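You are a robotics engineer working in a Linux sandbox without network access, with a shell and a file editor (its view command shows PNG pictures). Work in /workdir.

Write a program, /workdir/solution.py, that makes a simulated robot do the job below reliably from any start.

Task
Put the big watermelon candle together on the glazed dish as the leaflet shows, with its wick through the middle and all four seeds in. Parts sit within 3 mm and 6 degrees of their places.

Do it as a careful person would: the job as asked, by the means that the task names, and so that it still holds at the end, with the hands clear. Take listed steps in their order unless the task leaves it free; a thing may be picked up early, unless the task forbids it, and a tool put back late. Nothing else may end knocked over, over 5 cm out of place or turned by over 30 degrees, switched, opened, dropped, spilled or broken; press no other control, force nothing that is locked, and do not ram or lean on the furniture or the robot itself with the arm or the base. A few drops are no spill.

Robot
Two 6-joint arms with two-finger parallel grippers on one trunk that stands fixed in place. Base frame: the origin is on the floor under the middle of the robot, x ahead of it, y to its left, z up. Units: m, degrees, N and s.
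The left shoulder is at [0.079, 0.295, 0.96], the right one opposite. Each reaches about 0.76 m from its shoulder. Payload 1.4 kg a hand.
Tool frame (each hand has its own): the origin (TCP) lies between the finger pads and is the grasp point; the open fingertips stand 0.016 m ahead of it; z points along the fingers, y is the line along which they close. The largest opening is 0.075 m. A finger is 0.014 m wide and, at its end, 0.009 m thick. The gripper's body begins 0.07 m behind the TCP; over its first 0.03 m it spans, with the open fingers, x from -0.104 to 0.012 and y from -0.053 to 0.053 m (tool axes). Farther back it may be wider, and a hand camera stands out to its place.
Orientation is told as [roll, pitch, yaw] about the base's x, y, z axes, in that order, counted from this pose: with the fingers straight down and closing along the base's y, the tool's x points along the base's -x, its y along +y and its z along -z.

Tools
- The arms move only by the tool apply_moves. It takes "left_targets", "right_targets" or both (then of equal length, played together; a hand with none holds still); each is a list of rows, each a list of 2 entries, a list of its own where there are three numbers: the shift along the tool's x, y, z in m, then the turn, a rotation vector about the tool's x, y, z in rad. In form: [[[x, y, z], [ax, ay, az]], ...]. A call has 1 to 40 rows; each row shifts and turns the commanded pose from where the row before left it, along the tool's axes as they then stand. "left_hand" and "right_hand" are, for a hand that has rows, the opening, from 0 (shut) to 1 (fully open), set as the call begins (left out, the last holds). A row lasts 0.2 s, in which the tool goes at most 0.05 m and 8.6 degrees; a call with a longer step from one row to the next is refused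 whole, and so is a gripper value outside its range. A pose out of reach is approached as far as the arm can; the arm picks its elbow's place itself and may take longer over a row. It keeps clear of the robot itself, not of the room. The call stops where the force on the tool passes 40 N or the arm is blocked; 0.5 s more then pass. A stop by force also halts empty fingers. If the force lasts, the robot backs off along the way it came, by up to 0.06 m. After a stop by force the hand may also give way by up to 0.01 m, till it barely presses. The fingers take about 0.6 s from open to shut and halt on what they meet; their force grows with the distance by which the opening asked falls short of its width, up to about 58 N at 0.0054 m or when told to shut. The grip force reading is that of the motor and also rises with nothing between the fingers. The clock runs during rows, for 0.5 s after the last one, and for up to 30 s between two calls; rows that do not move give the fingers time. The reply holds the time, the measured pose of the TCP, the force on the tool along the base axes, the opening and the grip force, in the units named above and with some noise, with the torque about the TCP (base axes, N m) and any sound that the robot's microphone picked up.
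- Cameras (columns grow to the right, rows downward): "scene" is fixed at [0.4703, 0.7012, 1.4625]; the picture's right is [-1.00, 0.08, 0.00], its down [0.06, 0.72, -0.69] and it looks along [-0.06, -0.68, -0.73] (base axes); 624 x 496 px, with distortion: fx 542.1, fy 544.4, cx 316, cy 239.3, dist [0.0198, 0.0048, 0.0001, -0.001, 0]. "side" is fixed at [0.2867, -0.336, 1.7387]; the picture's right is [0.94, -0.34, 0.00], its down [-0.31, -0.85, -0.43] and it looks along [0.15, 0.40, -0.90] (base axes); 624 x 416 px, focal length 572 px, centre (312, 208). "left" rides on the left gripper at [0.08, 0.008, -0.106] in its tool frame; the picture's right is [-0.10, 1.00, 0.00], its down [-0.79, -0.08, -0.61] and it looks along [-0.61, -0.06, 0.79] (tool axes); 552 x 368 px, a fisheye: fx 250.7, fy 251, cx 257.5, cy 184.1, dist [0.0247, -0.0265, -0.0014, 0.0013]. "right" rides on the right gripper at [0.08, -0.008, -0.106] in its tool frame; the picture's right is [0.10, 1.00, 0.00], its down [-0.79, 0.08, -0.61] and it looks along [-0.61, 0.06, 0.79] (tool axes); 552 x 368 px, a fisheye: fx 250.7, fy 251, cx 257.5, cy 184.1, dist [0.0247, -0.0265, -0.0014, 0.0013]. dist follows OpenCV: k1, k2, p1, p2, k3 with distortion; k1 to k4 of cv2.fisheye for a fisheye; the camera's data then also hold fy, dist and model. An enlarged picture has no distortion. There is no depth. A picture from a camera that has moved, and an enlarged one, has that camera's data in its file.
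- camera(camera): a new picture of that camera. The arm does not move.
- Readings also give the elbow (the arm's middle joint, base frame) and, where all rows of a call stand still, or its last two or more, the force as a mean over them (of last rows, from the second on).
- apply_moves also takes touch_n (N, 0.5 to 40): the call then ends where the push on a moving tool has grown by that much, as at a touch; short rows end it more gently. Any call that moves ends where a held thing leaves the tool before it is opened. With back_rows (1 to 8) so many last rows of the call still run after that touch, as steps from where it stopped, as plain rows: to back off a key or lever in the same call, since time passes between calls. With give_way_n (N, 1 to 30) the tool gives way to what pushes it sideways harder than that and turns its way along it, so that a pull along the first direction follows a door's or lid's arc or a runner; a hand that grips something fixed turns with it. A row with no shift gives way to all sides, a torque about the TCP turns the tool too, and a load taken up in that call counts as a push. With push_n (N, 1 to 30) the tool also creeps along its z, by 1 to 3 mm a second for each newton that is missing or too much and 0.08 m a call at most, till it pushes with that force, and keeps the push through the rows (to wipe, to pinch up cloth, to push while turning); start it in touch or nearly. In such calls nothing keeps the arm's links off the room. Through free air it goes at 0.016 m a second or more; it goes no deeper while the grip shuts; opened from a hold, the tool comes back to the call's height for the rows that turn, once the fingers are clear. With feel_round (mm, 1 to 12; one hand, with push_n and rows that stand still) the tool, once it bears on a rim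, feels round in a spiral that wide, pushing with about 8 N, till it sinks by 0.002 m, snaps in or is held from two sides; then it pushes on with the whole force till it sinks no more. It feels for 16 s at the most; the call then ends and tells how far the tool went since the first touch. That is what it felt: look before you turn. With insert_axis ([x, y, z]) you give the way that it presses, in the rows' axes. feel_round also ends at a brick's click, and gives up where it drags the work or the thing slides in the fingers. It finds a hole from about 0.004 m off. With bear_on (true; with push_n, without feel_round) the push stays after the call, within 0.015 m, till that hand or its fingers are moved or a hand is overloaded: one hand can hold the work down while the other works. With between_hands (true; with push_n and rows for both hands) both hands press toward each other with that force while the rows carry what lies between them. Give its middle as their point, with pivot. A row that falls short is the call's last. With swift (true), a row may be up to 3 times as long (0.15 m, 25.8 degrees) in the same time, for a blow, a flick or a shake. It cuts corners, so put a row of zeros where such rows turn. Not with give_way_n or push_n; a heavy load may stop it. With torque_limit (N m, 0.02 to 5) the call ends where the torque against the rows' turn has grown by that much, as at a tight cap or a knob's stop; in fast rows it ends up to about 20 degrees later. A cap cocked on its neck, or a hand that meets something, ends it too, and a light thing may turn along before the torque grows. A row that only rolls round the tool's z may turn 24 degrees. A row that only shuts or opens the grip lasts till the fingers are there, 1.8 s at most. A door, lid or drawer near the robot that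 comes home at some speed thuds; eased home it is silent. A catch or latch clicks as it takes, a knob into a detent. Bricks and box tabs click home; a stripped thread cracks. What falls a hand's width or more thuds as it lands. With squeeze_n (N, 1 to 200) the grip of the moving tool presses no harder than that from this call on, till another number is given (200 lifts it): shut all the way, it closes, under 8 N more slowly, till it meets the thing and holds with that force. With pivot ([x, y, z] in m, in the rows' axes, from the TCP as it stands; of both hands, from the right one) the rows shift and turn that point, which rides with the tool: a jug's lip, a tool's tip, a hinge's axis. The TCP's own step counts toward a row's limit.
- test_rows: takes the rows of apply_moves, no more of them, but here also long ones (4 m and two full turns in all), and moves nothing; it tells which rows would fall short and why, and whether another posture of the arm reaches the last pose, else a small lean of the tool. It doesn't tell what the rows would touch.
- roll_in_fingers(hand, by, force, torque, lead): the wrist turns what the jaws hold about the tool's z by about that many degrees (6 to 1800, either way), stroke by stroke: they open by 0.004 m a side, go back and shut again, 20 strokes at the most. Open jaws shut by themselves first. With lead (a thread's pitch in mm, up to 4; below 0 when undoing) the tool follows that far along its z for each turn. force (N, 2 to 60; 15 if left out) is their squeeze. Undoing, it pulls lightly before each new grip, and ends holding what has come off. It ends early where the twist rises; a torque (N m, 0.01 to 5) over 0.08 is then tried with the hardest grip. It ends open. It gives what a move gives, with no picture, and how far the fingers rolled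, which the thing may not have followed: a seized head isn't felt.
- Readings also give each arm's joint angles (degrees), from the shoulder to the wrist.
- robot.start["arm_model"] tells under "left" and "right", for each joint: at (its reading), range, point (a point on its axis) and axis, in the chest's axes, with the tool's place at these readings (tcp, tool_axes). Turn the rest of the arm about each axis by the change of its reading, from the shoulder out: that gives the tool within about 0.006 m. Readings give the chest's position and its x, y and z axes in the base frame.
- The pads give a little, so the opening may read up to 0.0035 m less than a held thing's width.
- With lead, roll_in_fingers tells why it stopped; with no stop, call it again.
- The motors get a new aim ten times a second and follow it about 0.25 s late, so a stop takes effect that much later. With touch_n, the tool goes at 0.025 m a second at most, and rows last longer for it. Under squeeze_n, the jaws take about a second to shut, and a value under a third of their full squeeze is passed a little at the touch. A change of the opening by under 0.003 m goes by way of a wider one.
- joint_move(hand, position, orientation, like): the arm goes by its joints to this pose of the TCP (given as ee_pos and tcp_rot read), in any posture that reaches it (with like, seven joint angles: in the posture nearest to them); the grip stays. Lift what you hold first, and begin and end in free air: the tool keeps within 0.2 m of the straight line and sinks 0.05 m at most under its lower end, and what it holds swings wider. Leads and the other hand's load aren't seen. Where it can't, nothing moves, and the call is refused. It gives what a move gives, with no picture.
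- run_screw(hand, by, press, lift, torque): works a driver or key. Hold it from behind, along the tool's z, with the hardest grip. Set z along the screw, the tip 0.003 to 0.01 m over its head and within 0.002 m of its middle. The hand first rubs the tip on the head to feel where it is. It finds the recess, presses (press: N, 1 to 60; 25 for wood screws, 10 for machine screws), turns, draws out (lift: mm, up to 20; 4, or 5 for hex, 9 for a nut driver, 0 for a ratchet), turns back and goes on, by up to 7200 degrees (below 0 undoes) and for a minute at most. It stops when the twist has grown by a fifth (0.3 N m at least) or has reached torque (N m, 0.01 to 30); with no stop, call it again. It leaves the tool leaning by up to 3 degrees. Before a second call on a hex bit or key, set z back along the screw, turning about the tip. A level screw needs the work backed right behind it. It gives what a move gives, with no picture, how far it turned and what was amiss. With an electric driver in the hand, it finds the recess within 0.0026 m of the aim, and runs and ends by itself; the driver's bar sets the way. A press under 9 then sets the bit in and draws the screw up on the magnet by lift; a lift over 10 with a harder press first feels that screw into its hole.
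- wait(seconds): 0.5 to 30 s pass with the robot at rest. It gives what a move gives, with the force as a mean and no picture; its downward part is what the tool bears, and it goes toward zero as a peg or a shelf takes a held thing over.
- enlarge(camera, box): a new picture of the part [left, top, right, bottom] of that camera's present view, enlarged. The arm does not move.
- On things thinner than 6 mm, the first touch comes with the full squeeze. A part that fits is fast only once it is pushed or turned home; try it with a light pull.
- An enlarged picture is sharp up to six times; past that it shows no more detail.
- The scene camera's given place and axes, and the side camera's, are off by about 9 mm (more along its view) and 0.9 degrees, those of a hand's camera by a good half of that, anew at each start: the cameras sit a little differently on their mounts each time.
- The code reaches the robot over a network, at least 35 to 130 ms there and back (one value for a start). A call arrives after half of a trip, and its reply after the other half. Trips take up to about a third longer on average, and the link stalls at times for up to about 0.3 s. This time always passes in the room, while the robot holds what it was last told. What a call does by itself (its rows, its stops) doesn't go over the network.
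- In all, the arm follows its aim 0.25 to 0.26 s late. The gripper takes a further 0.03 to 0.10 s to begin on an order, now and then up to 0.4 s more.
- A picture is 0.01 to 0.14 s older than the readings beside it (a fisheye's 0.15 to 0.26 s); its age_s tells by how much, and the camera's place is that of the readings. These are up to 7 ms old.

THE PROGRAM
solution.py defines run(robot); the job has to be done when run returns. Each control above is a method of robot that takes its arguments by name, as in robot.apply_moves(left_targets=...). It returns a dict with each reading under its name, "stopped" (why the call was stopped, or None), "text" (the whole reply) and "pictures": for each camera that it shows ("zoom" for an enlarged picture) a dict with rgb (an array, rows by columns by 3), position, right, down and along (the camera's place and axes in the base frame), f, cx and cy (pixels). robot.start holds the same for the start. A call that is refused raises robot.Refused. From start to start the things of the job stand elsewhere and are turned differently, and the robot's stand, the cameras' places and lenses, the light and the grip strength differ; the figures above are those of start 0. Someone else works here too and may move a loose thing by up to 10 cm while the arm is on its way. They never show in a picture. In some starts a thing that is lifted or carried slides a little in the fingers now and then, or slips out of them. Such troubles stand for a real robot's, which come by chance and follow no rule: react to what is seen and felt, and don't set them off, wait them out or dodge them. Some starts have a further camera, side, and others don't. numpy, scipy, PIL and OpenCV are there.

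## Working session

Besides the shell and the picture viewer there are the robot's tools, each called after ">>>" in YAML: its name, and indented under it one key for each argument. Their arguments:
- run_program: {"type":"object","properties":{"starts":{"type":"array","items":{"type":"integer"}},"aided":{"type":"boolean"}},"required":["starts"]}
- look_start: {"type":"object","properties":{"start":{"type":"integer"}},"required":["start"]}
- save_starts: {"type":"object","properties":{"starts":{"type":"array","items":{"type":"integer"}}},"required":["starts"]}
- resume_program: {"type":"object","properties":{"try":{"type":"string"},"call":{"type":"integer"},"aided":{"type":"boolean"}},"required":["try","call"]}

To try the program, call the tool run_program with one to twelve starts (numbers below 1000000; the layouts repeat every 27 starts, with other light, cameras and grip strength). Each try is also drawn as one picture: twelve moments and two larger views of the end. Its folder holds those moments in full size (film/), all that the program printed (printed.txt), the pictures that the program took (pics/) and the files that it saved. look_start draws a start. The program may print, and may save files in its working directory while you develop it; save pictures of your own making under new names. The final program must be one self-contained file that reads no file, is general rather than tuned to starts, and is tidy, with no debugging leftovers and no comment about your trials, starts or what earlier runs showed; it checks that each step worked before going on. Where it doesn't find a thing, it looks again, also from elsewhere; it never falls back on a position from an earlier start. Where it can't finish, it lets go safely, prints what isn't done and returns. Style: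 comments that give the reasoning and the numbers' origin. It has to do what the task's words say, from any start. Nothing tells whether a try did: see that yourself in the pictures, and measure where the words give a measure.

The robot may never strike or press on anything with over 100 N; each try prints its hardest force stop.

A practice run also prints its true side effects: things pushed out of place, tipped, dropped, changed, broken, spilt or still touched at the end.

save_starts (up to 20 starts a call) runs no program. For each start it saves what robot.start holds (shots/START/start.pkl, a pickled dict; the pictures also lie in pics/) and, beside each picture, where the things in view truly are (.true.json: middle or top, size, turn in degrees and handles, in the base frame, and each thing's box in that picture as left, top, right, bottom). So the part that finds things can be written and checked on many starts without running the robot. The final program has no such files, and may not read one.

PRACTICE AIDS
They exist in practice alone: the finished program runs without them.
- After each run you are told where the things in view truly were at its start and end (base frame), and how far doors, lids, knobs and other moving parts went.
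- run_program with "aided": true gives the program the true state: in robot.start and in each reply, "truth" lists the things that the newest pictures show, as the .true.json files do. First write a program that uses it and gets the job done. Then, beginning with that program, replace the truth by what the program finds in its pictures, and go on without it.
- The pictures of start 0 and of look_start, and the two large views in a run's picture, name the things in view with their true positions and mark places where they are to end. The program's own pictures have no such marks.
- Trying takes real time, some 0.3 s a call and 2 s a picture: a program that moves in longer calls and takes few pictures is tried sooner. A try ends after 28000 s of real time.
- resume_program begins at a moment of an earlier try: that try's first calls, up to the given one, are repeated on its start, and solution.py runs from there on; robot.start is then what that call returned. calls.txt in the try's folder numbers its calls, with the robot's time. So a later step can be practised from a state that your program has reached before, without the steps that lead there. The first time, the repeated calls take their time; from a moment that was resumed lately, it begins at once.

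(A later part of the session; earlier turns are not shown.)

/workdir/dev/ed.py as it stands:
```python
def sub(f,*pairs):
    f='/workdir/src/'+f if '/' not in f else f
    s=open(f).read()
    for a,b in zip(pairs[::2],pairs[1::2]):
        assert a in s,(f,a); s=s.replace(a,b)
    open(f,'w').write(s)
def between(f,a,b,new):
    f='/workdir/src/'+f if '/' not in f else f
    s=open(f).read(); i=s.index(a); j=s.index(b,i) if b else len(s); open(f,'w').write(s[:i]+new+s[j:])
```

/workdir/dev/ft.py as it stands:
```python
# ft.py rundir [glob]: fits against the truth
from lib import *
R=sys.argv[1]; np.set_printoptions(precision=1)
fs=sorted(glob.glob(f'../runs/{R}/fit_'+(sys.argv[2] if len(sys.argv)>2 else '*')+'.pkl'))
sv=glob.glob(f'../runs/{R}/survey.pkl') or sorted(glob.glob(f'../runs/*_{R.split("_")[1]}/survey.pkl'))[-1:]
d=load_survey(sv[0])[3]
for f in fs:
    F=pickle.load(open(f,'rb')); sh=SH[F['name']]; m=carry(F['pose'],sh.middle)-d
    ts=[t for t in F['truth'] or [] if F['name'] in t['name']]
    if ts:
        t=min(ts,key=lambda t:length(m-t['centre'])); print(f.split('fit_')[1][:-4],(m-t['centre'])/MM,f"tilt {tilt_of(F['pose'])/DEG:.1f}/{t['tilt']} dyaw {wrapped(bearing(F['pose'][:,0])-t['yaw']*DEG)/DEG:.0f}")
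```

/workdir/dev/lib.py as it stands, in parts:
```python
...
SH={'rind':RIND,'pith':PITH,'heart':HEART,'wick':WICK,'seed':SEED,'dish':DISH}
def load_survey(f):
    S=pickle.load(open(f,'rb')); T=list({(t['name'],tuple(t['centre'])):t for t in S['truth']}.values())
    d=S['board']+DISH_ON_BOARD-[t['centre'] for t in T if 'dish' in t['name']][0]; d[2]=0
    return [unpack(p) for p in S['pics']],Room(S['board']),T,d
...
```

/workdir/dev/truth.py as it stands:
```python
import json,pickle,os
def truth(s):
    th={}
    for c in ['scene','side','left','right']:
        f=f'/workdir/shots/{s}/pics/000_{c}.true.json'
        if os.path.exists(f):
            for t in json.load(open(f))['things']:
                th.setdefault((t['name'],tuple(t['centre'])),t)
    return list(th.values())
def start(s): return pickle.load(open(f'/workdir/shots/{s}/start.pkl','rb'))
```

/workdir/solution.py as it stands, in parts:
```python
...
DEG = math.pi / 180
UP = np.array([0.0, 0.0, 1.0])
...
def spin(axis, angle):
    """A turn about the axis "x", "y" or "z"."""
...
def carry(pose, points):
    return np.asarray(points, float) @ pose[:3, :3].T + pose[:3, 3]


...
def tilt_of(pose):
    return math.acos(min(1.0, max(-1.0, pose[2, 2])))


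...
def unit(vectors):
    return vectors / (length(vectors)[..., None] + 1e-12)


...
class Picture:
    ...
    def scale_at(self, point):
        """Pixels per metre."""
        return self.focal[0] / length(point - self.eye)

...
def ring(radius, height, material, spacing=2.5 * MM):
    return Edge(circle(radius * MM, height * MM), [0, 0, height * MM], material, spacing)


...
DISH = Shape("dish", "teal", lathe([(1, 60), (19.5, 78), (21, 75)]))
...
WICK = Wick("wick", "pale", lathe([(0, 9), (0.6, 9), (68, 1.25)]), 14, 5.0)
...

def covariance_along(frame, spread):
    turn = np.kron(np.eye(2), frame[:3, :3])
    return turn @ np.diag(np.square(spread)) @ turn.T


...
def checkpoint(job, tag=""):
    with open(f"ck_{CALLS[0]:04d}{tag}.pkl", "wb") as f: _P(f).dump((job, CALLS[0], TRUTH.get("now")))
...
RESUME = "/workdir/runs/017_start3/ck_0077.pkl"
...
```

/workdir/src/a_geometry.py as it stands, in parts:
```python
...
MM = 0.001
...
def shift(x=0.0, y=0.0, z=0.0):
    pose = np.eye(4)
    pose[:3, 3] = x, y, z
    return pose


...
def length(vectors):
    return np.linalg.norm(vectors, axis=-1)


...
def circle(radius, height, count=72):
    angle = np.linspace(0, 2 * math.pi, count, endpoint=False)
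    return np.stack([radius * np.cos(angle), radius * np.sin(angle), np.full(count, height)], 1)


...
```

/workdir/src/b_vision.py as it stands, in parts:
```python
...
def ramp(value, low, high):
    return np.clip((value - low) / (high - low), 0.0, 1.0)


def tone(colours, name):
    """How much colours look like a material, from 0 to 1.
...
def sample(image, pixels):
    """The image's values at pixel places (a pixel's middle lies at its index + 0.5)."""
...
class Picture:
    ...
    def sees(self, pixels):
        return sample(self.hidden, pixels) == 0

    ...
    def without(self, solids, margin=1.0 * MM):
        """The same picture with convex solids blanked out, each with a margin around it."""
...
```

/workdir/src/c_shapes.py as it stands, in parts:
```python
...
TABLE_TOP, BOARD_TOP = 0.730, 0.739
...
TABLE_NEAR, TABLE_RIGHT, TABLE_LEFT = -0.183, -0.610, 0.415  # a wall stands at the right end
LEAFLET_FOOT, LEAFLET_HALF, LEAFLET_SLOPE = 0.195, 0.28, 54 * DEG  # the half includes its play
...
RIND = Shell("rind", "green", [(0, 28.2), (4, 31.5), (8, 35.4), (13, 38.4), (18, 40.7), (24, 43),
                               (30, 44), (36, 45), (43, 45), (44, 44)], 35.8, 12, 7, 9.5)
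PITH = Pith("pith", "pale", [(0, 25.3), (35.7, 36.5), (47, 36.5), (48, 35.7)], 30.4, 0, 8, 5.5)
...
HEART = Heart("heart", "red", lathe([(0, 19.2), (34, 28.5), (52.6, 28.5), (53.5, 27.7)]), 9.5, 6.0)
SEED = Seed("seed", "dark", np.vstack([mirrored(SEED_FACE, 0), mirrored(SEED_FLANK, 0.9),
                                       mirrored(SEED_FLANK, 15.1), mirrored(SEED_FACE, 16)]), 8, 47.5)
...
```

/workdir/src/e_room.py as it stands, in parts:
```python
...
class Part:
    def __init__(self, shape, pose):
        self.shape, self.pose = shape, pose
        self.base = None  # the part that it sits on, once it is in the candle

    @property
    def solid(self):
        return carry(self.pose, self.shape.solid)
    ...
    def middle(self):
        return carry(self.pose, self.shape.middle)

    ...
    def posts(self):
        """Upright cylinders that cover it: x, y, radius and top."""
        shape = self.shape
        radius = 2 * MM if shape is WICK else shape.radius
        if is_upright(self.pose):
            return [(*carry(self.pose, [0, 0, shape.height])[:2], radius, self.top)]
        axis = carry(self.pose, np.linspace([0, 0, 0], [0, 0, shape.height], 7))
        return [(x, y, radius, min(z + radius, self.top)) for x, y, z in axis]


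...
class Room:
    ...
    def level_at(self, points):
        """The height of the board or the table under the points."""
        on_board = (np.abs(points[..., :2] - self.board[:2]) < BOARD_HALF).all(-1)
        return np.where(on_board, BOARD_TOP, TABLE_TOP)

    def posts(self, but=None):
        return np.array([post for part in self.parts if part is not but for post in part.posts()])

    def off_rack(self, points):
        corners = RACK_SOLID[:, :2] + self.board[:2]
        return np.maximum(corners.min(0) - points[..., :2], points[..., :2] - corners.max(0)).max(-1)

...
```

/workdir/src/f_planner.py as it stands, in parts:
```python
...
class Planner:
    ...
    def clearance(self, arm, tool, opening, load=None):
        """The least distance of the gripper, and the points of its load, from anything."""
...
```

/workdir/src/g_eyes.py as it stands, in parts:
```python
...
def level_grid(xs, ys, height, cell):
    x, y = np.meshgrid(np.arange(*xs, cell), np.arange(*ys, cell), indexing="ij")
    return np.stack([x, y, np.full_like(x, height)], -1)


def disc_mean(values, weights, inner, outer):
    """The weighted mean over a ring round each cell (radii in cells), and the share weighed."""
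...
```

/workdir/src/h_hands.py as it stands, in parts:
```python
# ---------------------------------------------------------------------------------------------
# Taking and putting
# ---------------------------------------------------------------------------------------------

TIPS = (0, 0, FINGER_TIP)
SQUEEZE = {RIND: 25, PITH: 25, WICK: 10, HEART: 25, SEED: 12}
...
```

View /tmp/m.png

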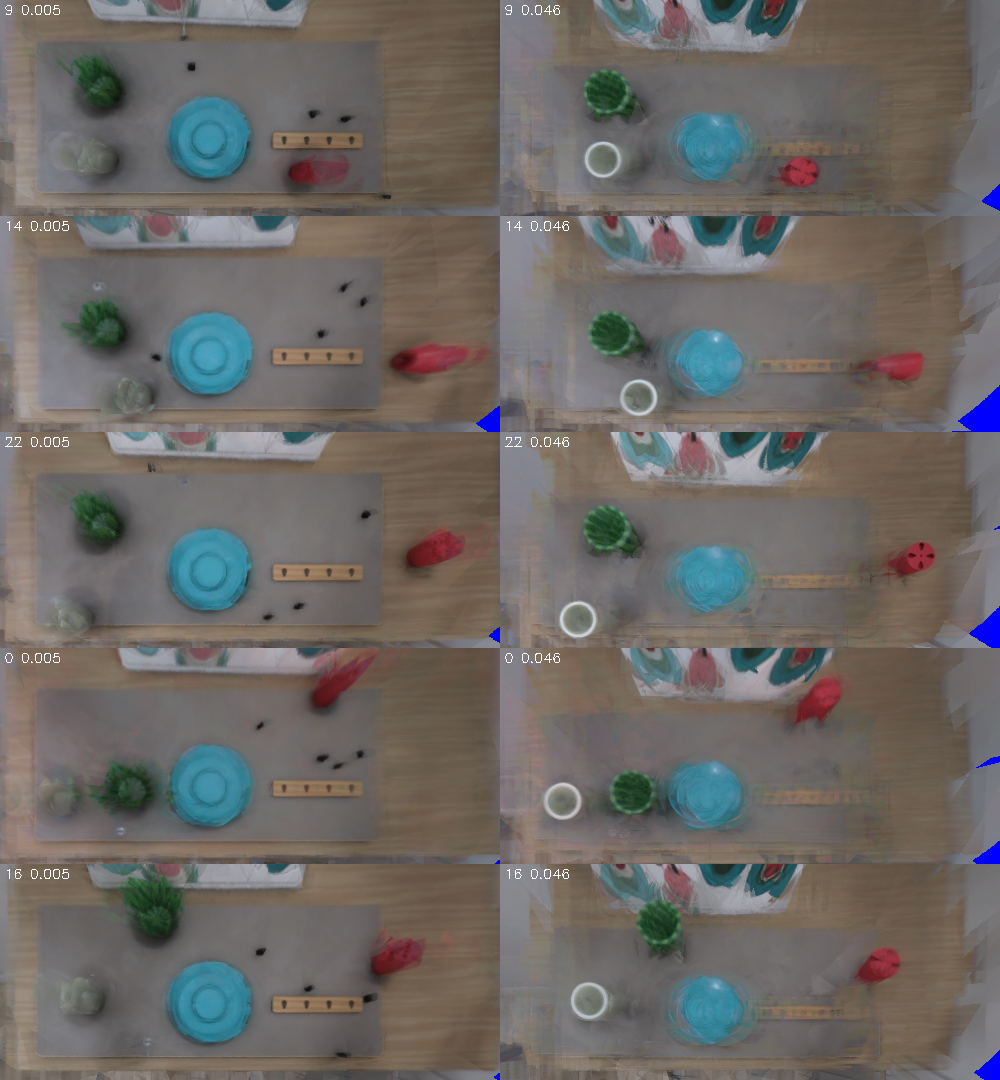

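```bash
cd /workdir/dev; cat > det.py <<'EOF'
from lib import *
import time
from scipy import ndimage
def blob_votes(pictures, grid, cell, material, inside, outsides):
    total, weight = 0.0, 1e-3
    for picture in pictures:
        pixels = picture.pixels(grid)
        match, seen = tone(sample(picture.colours, pixels), material), picture.sees(pixels)
        within, share = disc_mean(match, seen, *np.divide(inside, cell))
        around = np.max([disc_mean(match, seen, *np.divide(ring, cell))[0] for ring in outsides], 0)
        ray = grid - picture.eye
        share = ramp(share, 0.4, 0.9) * (ray[..., 2] / length(ray)) ** 2 * (0.3 / length(ray))
        total, weight = total + share * np.clip(within - around, -0.1, 0.6), weight + share
    return total / (weight + 0.3)
def peaks(score, grid, apart, count):
    out = []; score = score.copy()
    for _ in range(count):
        i = np.unravel_index(score.argmax(), score.shape); out.append((score[i], grid[i])); score[length(grid - grid[i]) < apart] = -1
    return out
BL = {RIND: (22, (0, 32), [(55, 70)]), HEART: (27, (0, 20), [(38, 50)]), PITH: (48, (31, 36), [(20, 28), (39, 47)]), SEED: (7, (0, 4.5), [(11, 16)])}
def spot(shape, room, pictures):
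    h, inside, outs = BL[shape]; cell = 1.5 * MM if shape is SEED else 2 * MM if shape is PITH else 3 * MM
    grid = level_grid((TABLE_NEAR - .01, LEAFLET_FOOT + .03), (TABLE_RIGHT, TABLE_LEFT), 0, cell) + room.board
    grid[..., 2] = room.level_at(grid) + h * MM
    views = [p.without([q.solid for q in room.parts if q is not room.dish]) for p in pictures]
    score = blob_votes(views, grid, cell, shape.material, np.multiply(inside, MM), np.multiply(outs, MM))
    flat = grid.reshape(-1, 3)
    ok = (room.clearance(flat, room.posts()) > 2.5 * MM).reshape(score.shape)
    return peaks(np.where(ok, score, 0), grid, 1.6 * shape.radius, 6 if shape is SEED else 2)
def ridges(picture):
    level = np.log(picture.colours[..., 1] + .1); best = np.zeros_like(level)
    v, u = np.indices((13, 13)) - 6
    for a in np.arange(8) * math.pi / 8:
        al, ac = u * math.cos(a) + v * math.sin(a), v * math.cos(a) - u * math.sin(a)
        k = [np.exp(-al ** 2 / 12 - (ac - o) ** 2 / 1.0) for o in (0, 3, -3)]
        m, l, r = [cv2.filter2D(level, -1, (x / x.sum()).astype(np.float32)) for x in k]
        best = np.maximum(best, m - np.maximum(l, r))
    return np.minimum(best, .15)
def sticks(room, pictures):
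    cell = 2 * MM
    grid = level_grid((TABLE_NEAR - .01, LEAFLET_FOOT + .05), (TABLE_RIGHT, TABLE_LEFT), TABLE_TOP - BOARD_TOP, cell) + room.board
    views = [p.without([q.solid for q in room.parts if q is not room.dish]) for p in pictures]
    R = [np.dstack([ridges(p) * (p.hidden == 0), p.hidden == 0]).astype(np.float32) for p in views]
    V = []
    for h in np.arange(0, .08, 2 * cell):
        t = 0
        for p, r in zip(views, R):
            g = grid[::4, ::4] + [0, 0, h]; px = p.pixels(g).astype(np.float32)
            j, i = np.meshgrid(np.arange(grid.shape[1], dtype=np.float32) / 4, np.arange(grid.shape[0], dtype=np.float32) / 4)
            px = cv2.remap(px, j, i, cv2.INTER_LINEAR, borderMode=cv2.BORDER_REPLICATE)
            t = t + sample(r, px)
        V.append(t[..., 0] / (t[..., 1] + 2))
    return np.stack(V, -1), grid
if __name__ == '__main__':
  ims = []
  for s in sys.argv[1:]:
    pics, room, T, d = load_survey(f'sv/{s}.pkl'); t0 = time.time(); txt = s
    for sh in (RIND, HEART, PITH, SEED):
        c = spot(sh, room, pics); ts = [t['centre'] + d for t in T if sh.name in t['name']]
        txt += f' | {sh.name} ' + ' '.join(f"{v:.2f}:{min(99, min(length((p - t)[:2]) for t in ts) / MM):.0f}" for v, p in c)
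        if sh is not SEED: p = c[0][1]; room.parts.append(Part(sh, shift(p[0], p[1], room.level_at(p))))
    t1 = time.time(); V, g = sticks(room, pics); print(txt, f'{t1 - t0:.0f}s {time.time() - t1:.0f}s')
    w = [t['centre'] + d for t in T if 'wick' in t['name']][0]; ij = ((w - g[0, 0])[:2] / .002).astype(int)
    for im in (V.max(-1) * 2500, V[..., 5:].mean(-1) * 4000):
        im = cv2.cvtColor(np.clip(im, 0, 255).astype(np.uint8), cv2.COLOR_GRAY2BGR); cv2.circle(im, (int(ij[1]), int(ij[0])), 14, (0, 0, 255)); ims.append(im[::-1, ::-1].copy())
  grid(ims, 2, '/tmp/m.png')
EOF
OMP_NUM_THREADS=1 python3 det.py 9 14 22 0 16 1
```

```text
9 | rind 0.55:10 0.09:99 | heart 0.56:12 0.20:34 | pith 0.23:0 0.03:99 | seed 0.56:3 0.51:3 0.50:3 0.50:3 0.38:67 0.29:76 4s 9s
14 | rind 0.56:6 0.13:99 | heart 0.52:16 0.46:32 | pith 0.22:1 0.03:99 | seed 0.56:1 0.53:2 0.53:3 0.52:1 0.22:99 0.20:99 5s 8s
22 | rind 0.55:6 0.08:99 | heart 0.54:16 0.50:30 | pith 0.20:0 0.03:99 | seed 0.55:2 0.55:2 0.54:3 0.47:5 0.27:50 0.24:99 5s 7s
0 | rind 0.54:10 0.07:99 | heart 0.52:7 0.31:41 | pith 0.18:1 0.03:99 | seed 0.48:3 0.48:2 0.44:2 0.42:2 0.27:99 0.25:99 5s 9s
16 | rind 0.55:14 0.29:59 | heart 0.55:12 0.38:35 | pith 0.22:0 0.03:99 | seed 0.57:1 0.51:3 0.49:2 0.37:1 0.26:99 0.26:99 5s 9s
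1 | rind 0.55:11 0.17:65 | heart 0.56:6 0.34:99 | pith 0.22:1 0.03:99 | seed 0.55:2 0.52:2 0.46:1 0.33:1 0.25:99 0.25:99 5s 9s
```

View /tmp/m.png

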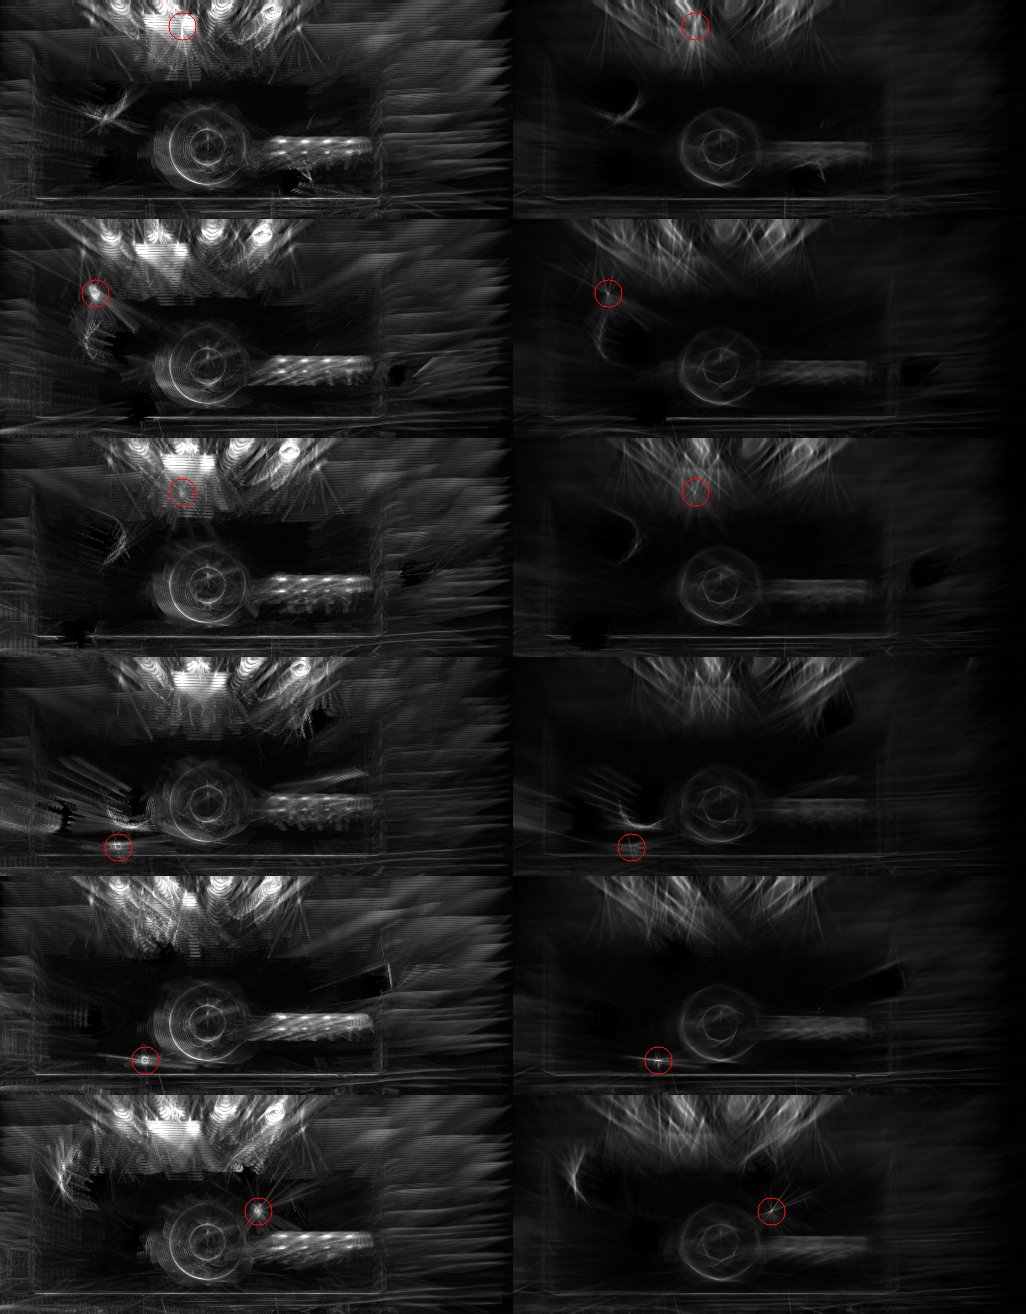

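```bash
cd /workdir/dev; cat > t3.py <<'EOF'
from lib import *
ims=[]
for s in sys.argv[1:]:
    pics,room,T,d=load_survey(f'sv/{s}.pkl'); w=[t['centre']+d for t in T if 'wick' in t['name']][0]-[0,0,.012]; row=[]
    for p in sorted(pics,key=lambda p:length(p.eye-w)):
        u=p.pixels(w[None])
        if p.sees(u)[0] and len(row)<7:
            im=cv2.getRectSubPix(np.clip(p.colours[...,::-1]*115,0,255).astype(np.uint8),(60,60),tuple(map(float,u[0]))); im=cv2.resize(im,None,fx=3,fy=3,interpolation=cv2.INTER_CUBIC)
            cv2.putText(im,f'{s} {length(p.eye-w):.2f}',(4,14),0,.45,(255,255,255),1); row.append(im)
    ims+=row+[np.zeros_like(row[0])]*(7-len(row))
grid(ims,7,'/tmp/m.png')
EOF
OMP_NUM_THREADS=1 python3 t3.py 9 22 0 8 23
```

```text
(no output)
```

View /tmp/m.png

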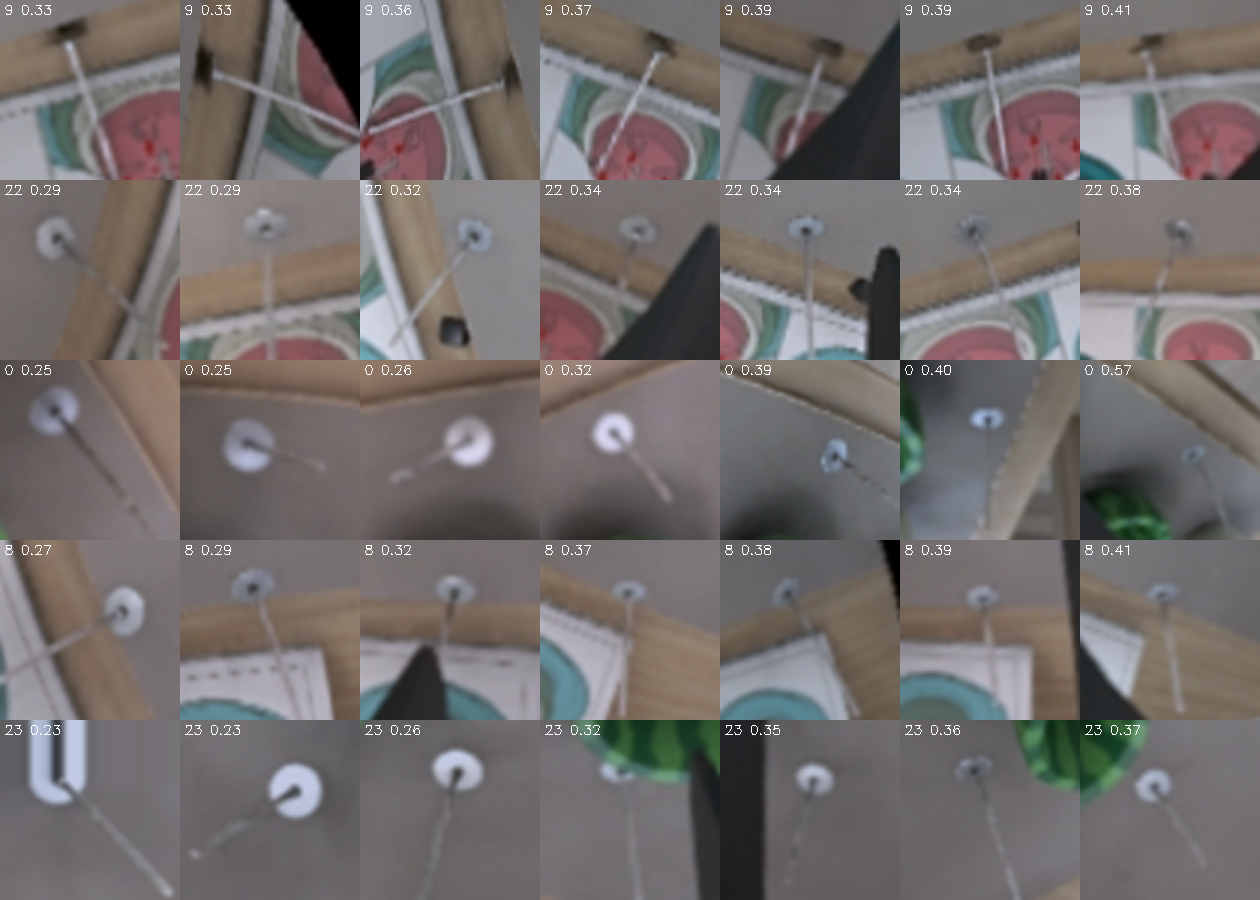

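```bash
cd /workdir/dev
cat > ../src/g_eyes.py <<'EOF'
# ---------------------------------------------------------------------------------------------
# Spotting things in wide pictures
# ---------------------------------------------------------------------------------------------

# How a thing shows on a level at some height (mm): its material fills a disc or ring (radii in
# mm), and not the rings beside that. 'usual' is the contrast that it has in good pictures.
Mark = collections.namedtuple("Mark", "material height ring beside usual")
MARKS = {
    DISH: [Mark("teal", 15, (0, 75), [(90, 117)], 0.8)],
    RIND: [Mark("green", 22, (0, 36), [(52, 68)], 0.7)],
    HEART: [Mark("red", 27, (0, 24), [(36, 48)], 0.7)],
    PITH: [Mark("pale", 48, (31, 36), [(20, 28), (39, 47)], 0.2),  # its rim
           Mark("pale", 30, (0, 26), [(44, 60)], 0.3)],            # fallen
    WICK: [Mark("pale", 1, (4, 8), [(0, 2), (11, 15)], 0.12)],     # its disc round the dark collar
    SEED: [Mark("dark", 7, (0, 4.5), [(11, 16)], 0.6)],
}
FALLEN_DISC = [Mark(material, 8, (0, 3.5), [(9, 14)], 0.3) for material in ("dark", "pale")]


def level_grid(xs, ys, height, cell):
    x, y = np.meshgrid(np.arange(*xs, cell), np.arange(*ys, cell), indexing="ij")
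    return np.stack([x, y, np.full_like(x, height)], -1)


def ring_mean(values, weights, inner, outer):
    """The weighted mean over a ring round each cell (radii in cells), and the share weighed."""
    steps = np.arange(-int(outer), int(outer) + 1)
    radius = np.hypot(steps[:, None], steps)
    kernel = ((radius >= inner) & (radius <= outer)).astype(np.float32)
    total, share = (cv2.filter2D(image.astype(np.float32), -1, kernel / kernel.sum(),
                                 borderType=cv2.BORDER_CONSTANT)
                    for image in (values * weights, weights))
    return total / np.maximum(share, 1e-3), share


def votes(pictures, mark, grid):
    """How well the pictures agree that the mark is at each place; 1 is as well as usual."""
    cell = (grid[1, 0, 0] - grid[0, 0, 0]) / MM
    total, weight = 0.0, 0.15  # a place that is hardly seen gets few votes
    for picture in pictures:
        pixels = picture.pixels(grid)
        match, seen = tone(sample(picture.colours, pixels), mark.material), picture.sees(pixels)
        (within, share), *beside = (ring_mean(match, seen, *np.divide(radii, cell))
                                    for radii in [mark.ring] + mark.beside)
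        contrast = (within - np.max([mean for mean, _ in beside], 0)) / mark.usual
        # Near and steep views count most.
        ray = grid - picture.eye
        share = ramp(share, 0.3, 0.8) * (ray[..., 2] / length(ray)) ** 2 * 0.3 / length(ray)
        total, weight = total + share * np.clip(contrast, -0.2, 1.3), weight + share
    return total / weight


def spot_dish(picture):
    """Roughly where a picture shows the dish, anywhere in front of the robot."""
    mark = MARKS[DISH][0]
    grid = level_grid((0.12, 0.72), (-0.40, 0.45), BOARD_TOP + mark.height * MM, 4 * MM)
    score = votes([picture], mark, grid)
    return grid.reshape(-1, 3)[score.argmax()] if score.max() > 0.4 else None


def spot(room, pictures, mark, count):
    """The best (score, place on the ground) for a mark, apart from what is known to be there."""
    cell = float(np.clip(mark.ring[1] / 12, 1.2, 3.0)) * MM
    grid = room.board + level_grid((TABLE_NEAR - 0.01, LEAFLET_FOOT + 0.04),
                                   (TABLE_RIGHT, TABLE_LEFT), 0, cell)
    grid[..., 2] = room.level_at(grid) + mark.height * MM
    score, found = votes(pictures, mark, grid), []
    places, score, posts = grid[score > 0.25], score[score > 0.25], room.posts(lost=False)
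    # The leaflet shows drawings of the parts, and the rack's holes look like seeds.
    score[(room.clearance(places, posts) < min(0.5 * mark.height, 5) * MM)
          | (room.off_rack(places) < 0) & (mark.height < 10)] = 0
    while len(found) < count and score.max(initial=0) > 0:
        best = places[score.argmax()]
        found.append((score.max(), best - mark.height * MM * UP))
        score[length(places - best) < mark.beside[-1][0] * 1.2 * MM] = 0
    return found


def stick_from(room, pictures, place):
    """The best (score, pose) for a fallen wick with its disc at the place.

    Lit from above, its stick is a thin line brighter than what lies to either side of it.
    """
    tilts = np.arange(20, 105, 5.5) * DEG
    turns = np.array([spin("z", heading) @ spin("y", tilt)
                      for heading in np.arange(0, 360, 4) * DEG for tilt in tilts])
    axes = turns[:, :3, 2]
    feet = place + WICK.DISC * length(axes[:, :2])[:, None] * UP
    points = feet[:, None] + np.linspace(0.012, 0.062, 11)[:, None] * axes[:, None]
    total, weight = 0.0, 10.0
    for picture in pictures:
        level = np.log(picture.colours[..., 1] + 0.1)
        pixels = picture.pixels(points)
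        across = unit(pixels[:, -1] - pixels[:, 0])[:, None, ::-1] * [1, -1]
        across *= 2.5 + 2 * MM * picture.scale_at(place)
        # The brightest pixel nearby is taken, as the directions tried are coarse.
        line = sample(cv2.dilate(level, np.ones((3, 3))), pixels) - np.maximum(
            sample(level, pixels + across), sample(level, pixels - across))
        seen = picture.sees(pixels)
        total, weight = total + (np.clip(line / 0.15, -1, 1) * seen).sum(1), weight + seen.sum(1)
    above = room.clearance(points.reshape(-1, 3), room.posts(lost=False)).reshape(len(axes), -1)
    score = np.where(above.min(1) > -6 * MM, total / weight, -1)
    return score.max(), shift(*feet[score.argmax()]) @ turns[score.argmax()]


def candidates(room, pictures, shape):
    """Rough poses at which the pictures may show a loose part of this shape, the best first."""
    solids = [part.solid for part in room.parts if part is not room.dish and not part.lost]
    pictures = [picture.without(solids) for picture in pictures]
    found = [(score, shift(*place)) for mark in MARKS[shape]
             for score, place in spot(room, pictures, mark, 4 if shape is SEED else 2)]
    if shape is WICK and all(score < 0.8 for score, _ in found):
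        found += [stick_from(room, pictures, place) for mark in FALLEN_DISC
                  for _, place in spot(room, pictures, mark, 8)]
    return [(pose, round(score, 2)) for score, pose in sorted(found, key=lambda pair: -pair[0]) if score > 0.25]


EOF
python3 - <<'EOF'
import re
old=open('/workdir/solution.py').read()
i=old.index('def covariance_along'); j=old.index('# ---------------------------------------------------------------------------------------------\n# Taking and putting')
open('/workdir/src/h_eyes.py','w').write('''# ---------------------------------------------------------------------------------------------
# Measuring with the hands' cameras
# ---------------------------------------------------------------------------------------------

'''+old[i:j])
import os
os.rename('/workdir/src/g_eyes.py','/workdir/src/g_spot.py'); os.rename('/workdir/src/i_job.py','/workdir/src/j_job.py'); os.rename('/workdir/src/h_hands.py','/workdir/src/i_hands.py')
from ed import *
sub('e_room.py','''        self.base = None  # the part that it sits on, once it is in the candle
''','''        self.base = None      # the part that it sits on, once it is in the candle
        self.checked = False  # whether the pose has been measured, not only spotted
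        self.lost = False     # whether it is no longer at the pose
''','''        radius = 2 * MM if shape is WICK else shape.radius
''','''        radius = 2 * MM if shape is WICK else shape.radius
        if self.lost:  # anywhere within the 10 cm by which it may have been moved
            return [(*self.middle[:2], radius + 0.1, BOARD_TOP + max(shape.height, 2 * radius))]
''','''    def posts(self, but=None):
        return np.array([post for part in self.parts if part is not but for post in part.posts()])
''','''    def posts(self, but=None, lost=True):
        return np.array([post for part in self.parts if part is not but and (lost or not part.lost)
                         for post in part.posts()])
''')
EOF
cat > det.py <<'EOF'
from lib import *
import time
for s in sys.argv[1:]:
    pics, room, T, d = load_survey(f'sv/{s}.pkl'); t0 = time.time(); txt = s
    dv=[spot_dish(p) for p in pics]; txt+=f' dish {sum(x is not None and length(x-room.dish.middle)<.02 for x in dv)}/{sum(x is not None for x in dv)}'
    for sh in (RIND, HEART, PITH, SEED, WICK):
        c = candidates(room, pics, sh); ts = [t['centre'] + d for t in T if sh.name in t['name']]
        txt += f' | {sh.name} ' + ' '.join(f"{v:.2f}:{min(99, min(length((carry(p,sh.middle) - t)[:2]) for t in ts) / MM):.0f}"+(f'/{tilt_of(p)/DEG:.0f}' if tilt_of(p)>.1 else '') for p, v in c[:5])
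        for p,v in c[:4 if sh is SEED else 1]: room.parts.append(Part(sh, p))
    print(txt, f'{time.time() - t0:.0f}s',flush=True)
EOF
export OMP_NUM_THREADS=1; (python3 det.py 9 14 22 0 16 > /tmp/a.txt &  python3 det.py 1 3 8 11 23 103; wait; cat /tmp/a.txt)
```

```text
1 dish 14/16 | rind 1.09:12 | heart 0.91:3 0.46:99 | pith 1.16:1 0.56:99 0.55:99 | seed 1.06:3 0.99:1 0.82:1 0.57:1 | wick 0.90:99/92 0.89:99/92 0.87:99/92 0.87:99/80 0.86:99/97 18s
3 dish 13/16 | rind 0.94:5 0.46:59 | heart 0.94:4 0.53:40 | pith 1.05:1 0.50:99 0.49:99 | seed 1.02:3 0.95:1 0.80:2 0.75:2 | wick 1.17:1 0.25:13 11s
8 dish 14/16 | rind 1.15:13 | heart 0.91:5 0.37:99 | pith 0.88:1 0.54:99 0.49:99 | seed 1.16:2 1.14:1 1.03:0 0.74:1 | wick 0.87:99/80 0.82:99/97 0.82:99/86 0.81:99/92 0.81:99/86 16s
11 dish 14/16 | rind 0.97:5 0.34:67 | heart 1.13:3 0.31:99 | pith 1.16:2 0.64:99 0.54:99 | seed 1.07:3 1.03:1 0.97:1 0.96:1 | wick 1.15:1 0.28:99 11s
23 dish 16/16 | rind 0.96:7 | heart 1.10:5 0.31:99 | pith 1.07:1 0.56:99 0.55:99 | seed 1.22:2 1.13:1 1.03:1 0.46:99 | wick 1.09:0 0.28:99 13s
103 dish 15/16 | rind 0.98:6 0.46:58 | heart 0.92:4 0.48:40 | pith 1.06:1 0.54:99 0.50:99 | seed 1.07:2 0.95:1 0.84:2 0.73:2 | wick 1.15:1 0.27:13 12s
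9 dish 15/16 | rind 1.07:13 | heart 1.09:4 | pith 1.19:1 0.50:99 0.48:99 | seed 1.20:1 0.90:1 0.90:2 0.90:3 | wick 0.87:29/86 0.86:17/92 0.78:5/48 0.68:3/42 0.47:26/86 17s
14 dish 16/16 | rind 1.07:9 | heart 1.06:6 0.37:99 | pith 1.12:1 0.51:99 0.48:99 | seed 1.10:1 1.04:3 0.98:2 0.96:1 | wick 0.96:0 12s
22 dish 16/16 | rind 1.05:11 | heart 0.89:24 0.72:19 | pith 0.99:1 0.60:99 0.54:99 | seed 1.08:1 1.08:2 1.04:1 0.86:6 | wick 0.89:56/86 0.87:65/97 0.86:58/86 0.86:67/92 0.85:60/86 18s
0 dish 11/15 | rind 0.87:9 | heart 0.86:6 0.50:37 | pith 0.98:0 0.61:99 0.51:99 | seed 0.91:3 0.87:2 0.79:2 0.78:1 | wick 0.91:1 13s
16 dish 16/16 | rind 0.97:4 0.40:61 | heart 0.95:5 0.54:38 | pith 1.14:1 0.52:99 0.47:99 | seed 1.16:1 0.95:2 0.85:2 0.62:0 | wick 1.05:1 0.33:99 12s
```

```bash
cd /workdir/dev; cat > t4.py <<'EOF'
from lib import *
s=sys.argv[1]; name=sys.argv[2]
pics, room, T, d = load_survey(f'sv/{s}.pkl')
print([(t['name'][-10:],t['centre'],t['tilt']) for t in T],room.board,d)
ims=[]
for w in [t['centre']+d for t in T if name in t['name']]:
    row=[]
    for p in sorted(pics,key=lambda p:length(p.eye-w)):
        u=p.pixels(w[None])
        if p.sees(u)[0] and len(row)<7:
            im=cv2.getRectSubPix(np.clip(p.colours[...,::-1]*115,0,255).astype(np.uint8),(60,60),tuple(map(float,u[0]))); im=cv2.resize(im,None,fx=2,fy=2,interpolation=cv2.INTER_CUBIC)
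            cv2.putText(im,f'{length(p.eye-w):.2f}',(4,14),0,.45,(255,255,255),1); row.append(im)
    ims+=row+[np.zeros((120,120,3),np.uint8)]*(7-len(row))
grid(ims,7,'/tmp/m.png')
EOF
python3 t4.py 23 seed
```

```text
[('rind shell', [0.395, 0.227, 0.761], 0), ('pith shell', [0.337, 0.349, 0.763], 0), ('short wick', [0.478, 0.262, 0.773], 0), ('elon heart', [0.339, -0.25, 0.766], 0), ('wax seed', [0.487, 0.034, 0.747], 0), ('wax seed', [0.385, -0.115, 0.747], 0), ('wax seed', [0.463, -0.16, 0.747], 0), ('wax seed', [0.414, -0.317, 0.738], 0), ('andle dish', [0.385, 0.08, 0.749], 0), ('elon board', [0.435, 0.08, 0.737], 0), ('on leaflet', [0.724, 0.063, 0.863], 0)] [0.43 0.08 0.74] [0. 0. 0.]
```

View /tmp/m.png

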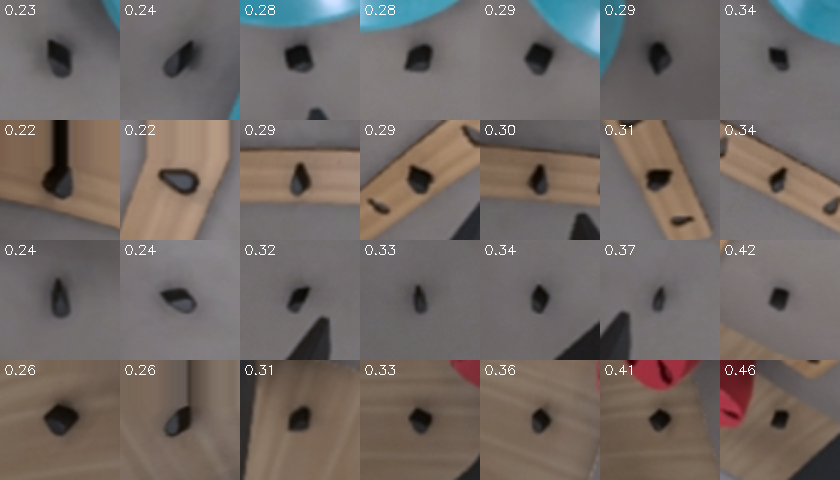

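```bash
cd /workdir/dev; python3 - <<'EOF'
from truth import truth
for s in range(27):
    T=truth(s); D=[t['centre'] for t in T if 'dish' in t['name']]
    if not D: print(s,'no dish'); continue
    D=D[0]; S=[(round(t['centre'][0]-D[0],3),round(t['centre'][1]-D[1],3),t['centre'][2],t['yaw'],t['tilt']) for t in T if 'seed' in t['name']]
    R=[x for x in S if abs(x[0])<.025 and -.32<x[1]<-.12]
    odd=[(t['name'],t['centre'],t['tilt']) for t in T if t['tilt']>2 and 'leaflet' not in t['name']]
    if R or odd or len(S)<4: print(s,len(S),R,odd)
EOF
python3 - <<'EOF'
from ed import *
sub('g_spot.py','''    # The leaflet shows drawings of the parts, and the rack's holes look like seeds.
    score[(room.clearance(places, posts) < min(0.5 * mark.height, 5) * MM)
          | (room.off_rack(places) < 0) & (mark.height < 10)] = 0
''','''    # Nothing lies inside the furniture; this also leaves out the drawings on the leaflet.
    score[room.clearance(places, posts) < min(0.3 * mark.height, 5) * MM] = 0
''','Mark("dark", 7,','Mark("dark", 10,')
EOF
cat > det.py <<'EOF'
from lib import *
import time
for s in sys.argv[1:]:
    pics, room, T, d = load_survey(f'sv/{s}.pkl'); t0 = time.time(); txt = s
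    room.parts+=[Part(SH[k],shift(*t['centre']+d)@shift(z=-SH[k].height/2)) for t in T for k in ('rind','pith','heart') if k in t['name']]
    pics=[p.without([q.solid for q in room.parts[1:]]) for p in pics]; ts = [t['centre'] + d for t in T if 'seed' in t['name']]
    for h in (8,12):
        c=spot(room,pics,Mark("dark", h, (0, 4.5), [(11, 16)], 0.6),6)
        txt += f' | {h}: ' + ' '.join(f"{v:.2f}:{min(99, min(length((p - t)[:2]) for t in ts) / MM):.0f}"+'R'*int(room.off_rack(p)<0) for v,p in c)
    print(txt, f'{time.time() - t0:.0f}s',flush=True)
EOF
export OMP_NUM_THREADS=1; (python3 det.py 9 14 22 0 16 > /tmp/a.txt &  python3 det.py 1 3 8 11 23; wait; cat /tmp/a.txt)
```

```text
5 4 [(0.02, -0.261, 0.747, -70.0, 0)] []
8 4 [(0.024, -0.237, 0.747, -15.0, 0)] []
9 4 [] [('short wick', [0.677, 0.081, 0.757], 54)]
11 no dish
14 4 [] [('wax melon heart', [0.374, -0.327, 0.755], 75)]
15 4 [(0.0, -0.195, 0.747, 0.0, 0), (0.0, -0.24, 0.747, 0.0, 0)] []
16 4 [(0.011, -0.316, 0.747, 12.0, 0)] []
17 4 [(-0.006, -0.317, 0.747, 27.0, 0)] []
21 4 [(0.02, -0.311, 0.747, -88.0, 0)] []
22 4 [] [('wax seed', [0.704, 0.147, 0.733], 90)]
23 4 [(0.0, -0.195, 0.747, 0.0, 0)] []
25 4 [(0.0, -0.195, 0.747, 0.0, 0), (-0.023, -0.23, 0.747, 116.0, 0)] []
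26 4 [(0.024, -0.123, 0.747, 94.0, 0)] []
1 | 8: 1.05:3 0.99:1 0.81:55R 0.80:1 0.76:41R 0.66:86R | 12: 0.94:4 0.91:4 0.74:1 0.61:54R 0.56:39R 0.53:2 5s
3 | 8: 1.01:3 0.93:1 0.79:2 0.74:2 0.73:51R 0.72:27R | 12: 0.88:4 0.81:1 0.73:1 0.67:4 0.56:50R 0.53:26R 4s
8 | 8: 1.13:2 1.11:1 1.01:0 0.72:1 0.68:31R 0.63:24R | 12: 0.93:2 0.93:2 0.90:3 0.67:3 0.49:30R 0.48:25R 4s
11 | 8: 1.05:3 1.02:1 0.96:1 0.93:2 0.84:74R 0.81:85R | 12: 0.96:4 0.95:3 0.88:2 0.83:3 0.64:75R 0.64:87R 4s
23 | 8: 1.22:2 1.17:0R 1.12:1 1.02:1 0.77:88R 0.63:44R | 12: 1.19:3 1.09:1R 1.04:3 0.93:3 0.58:89R 0.46:45R 6s
9 | 8: 1.19:1 0.90:1 0.89:2 0.88:3 0.82:53R 0.78:43R | 12: 1.12:3 0.88:1 0.83:3 0.78:3 0.63:54R 0.60:44R 4s
14 | 8: 1.06:1 1.01:3 0.97:4 0.95:1 0.70:74R 0.60:46R | 12: 0.91:5 0.88:5 0.86:1 0.79:2 0.54:76R 0.46:48R 4s
22 | 8: 1.08:2 1.05:1 1.02:1 0.82:7 0.79:99R 0.70:92R | 12: 1.06:4 0.89:2 0.88:2 0.63:10 0.60:99R 0.53:90R 4s
0 | 8: 0.89:3 0.86:2 0.78:2 0.77:1 0.56:52R 0.56:46R | 12: 0.80:3 0.74:4 0.72:3 0.70:1 0.44:53R 0.42:47R 4s
16 | 8: 1.15:1 0.93:2 0.84:2 0.79:34R 0.71:52R 0.62:2 | 12: 1.09:3 0.80:4 0.80:2 0.63:34R 0.60:2 0.56:52R 5s
```

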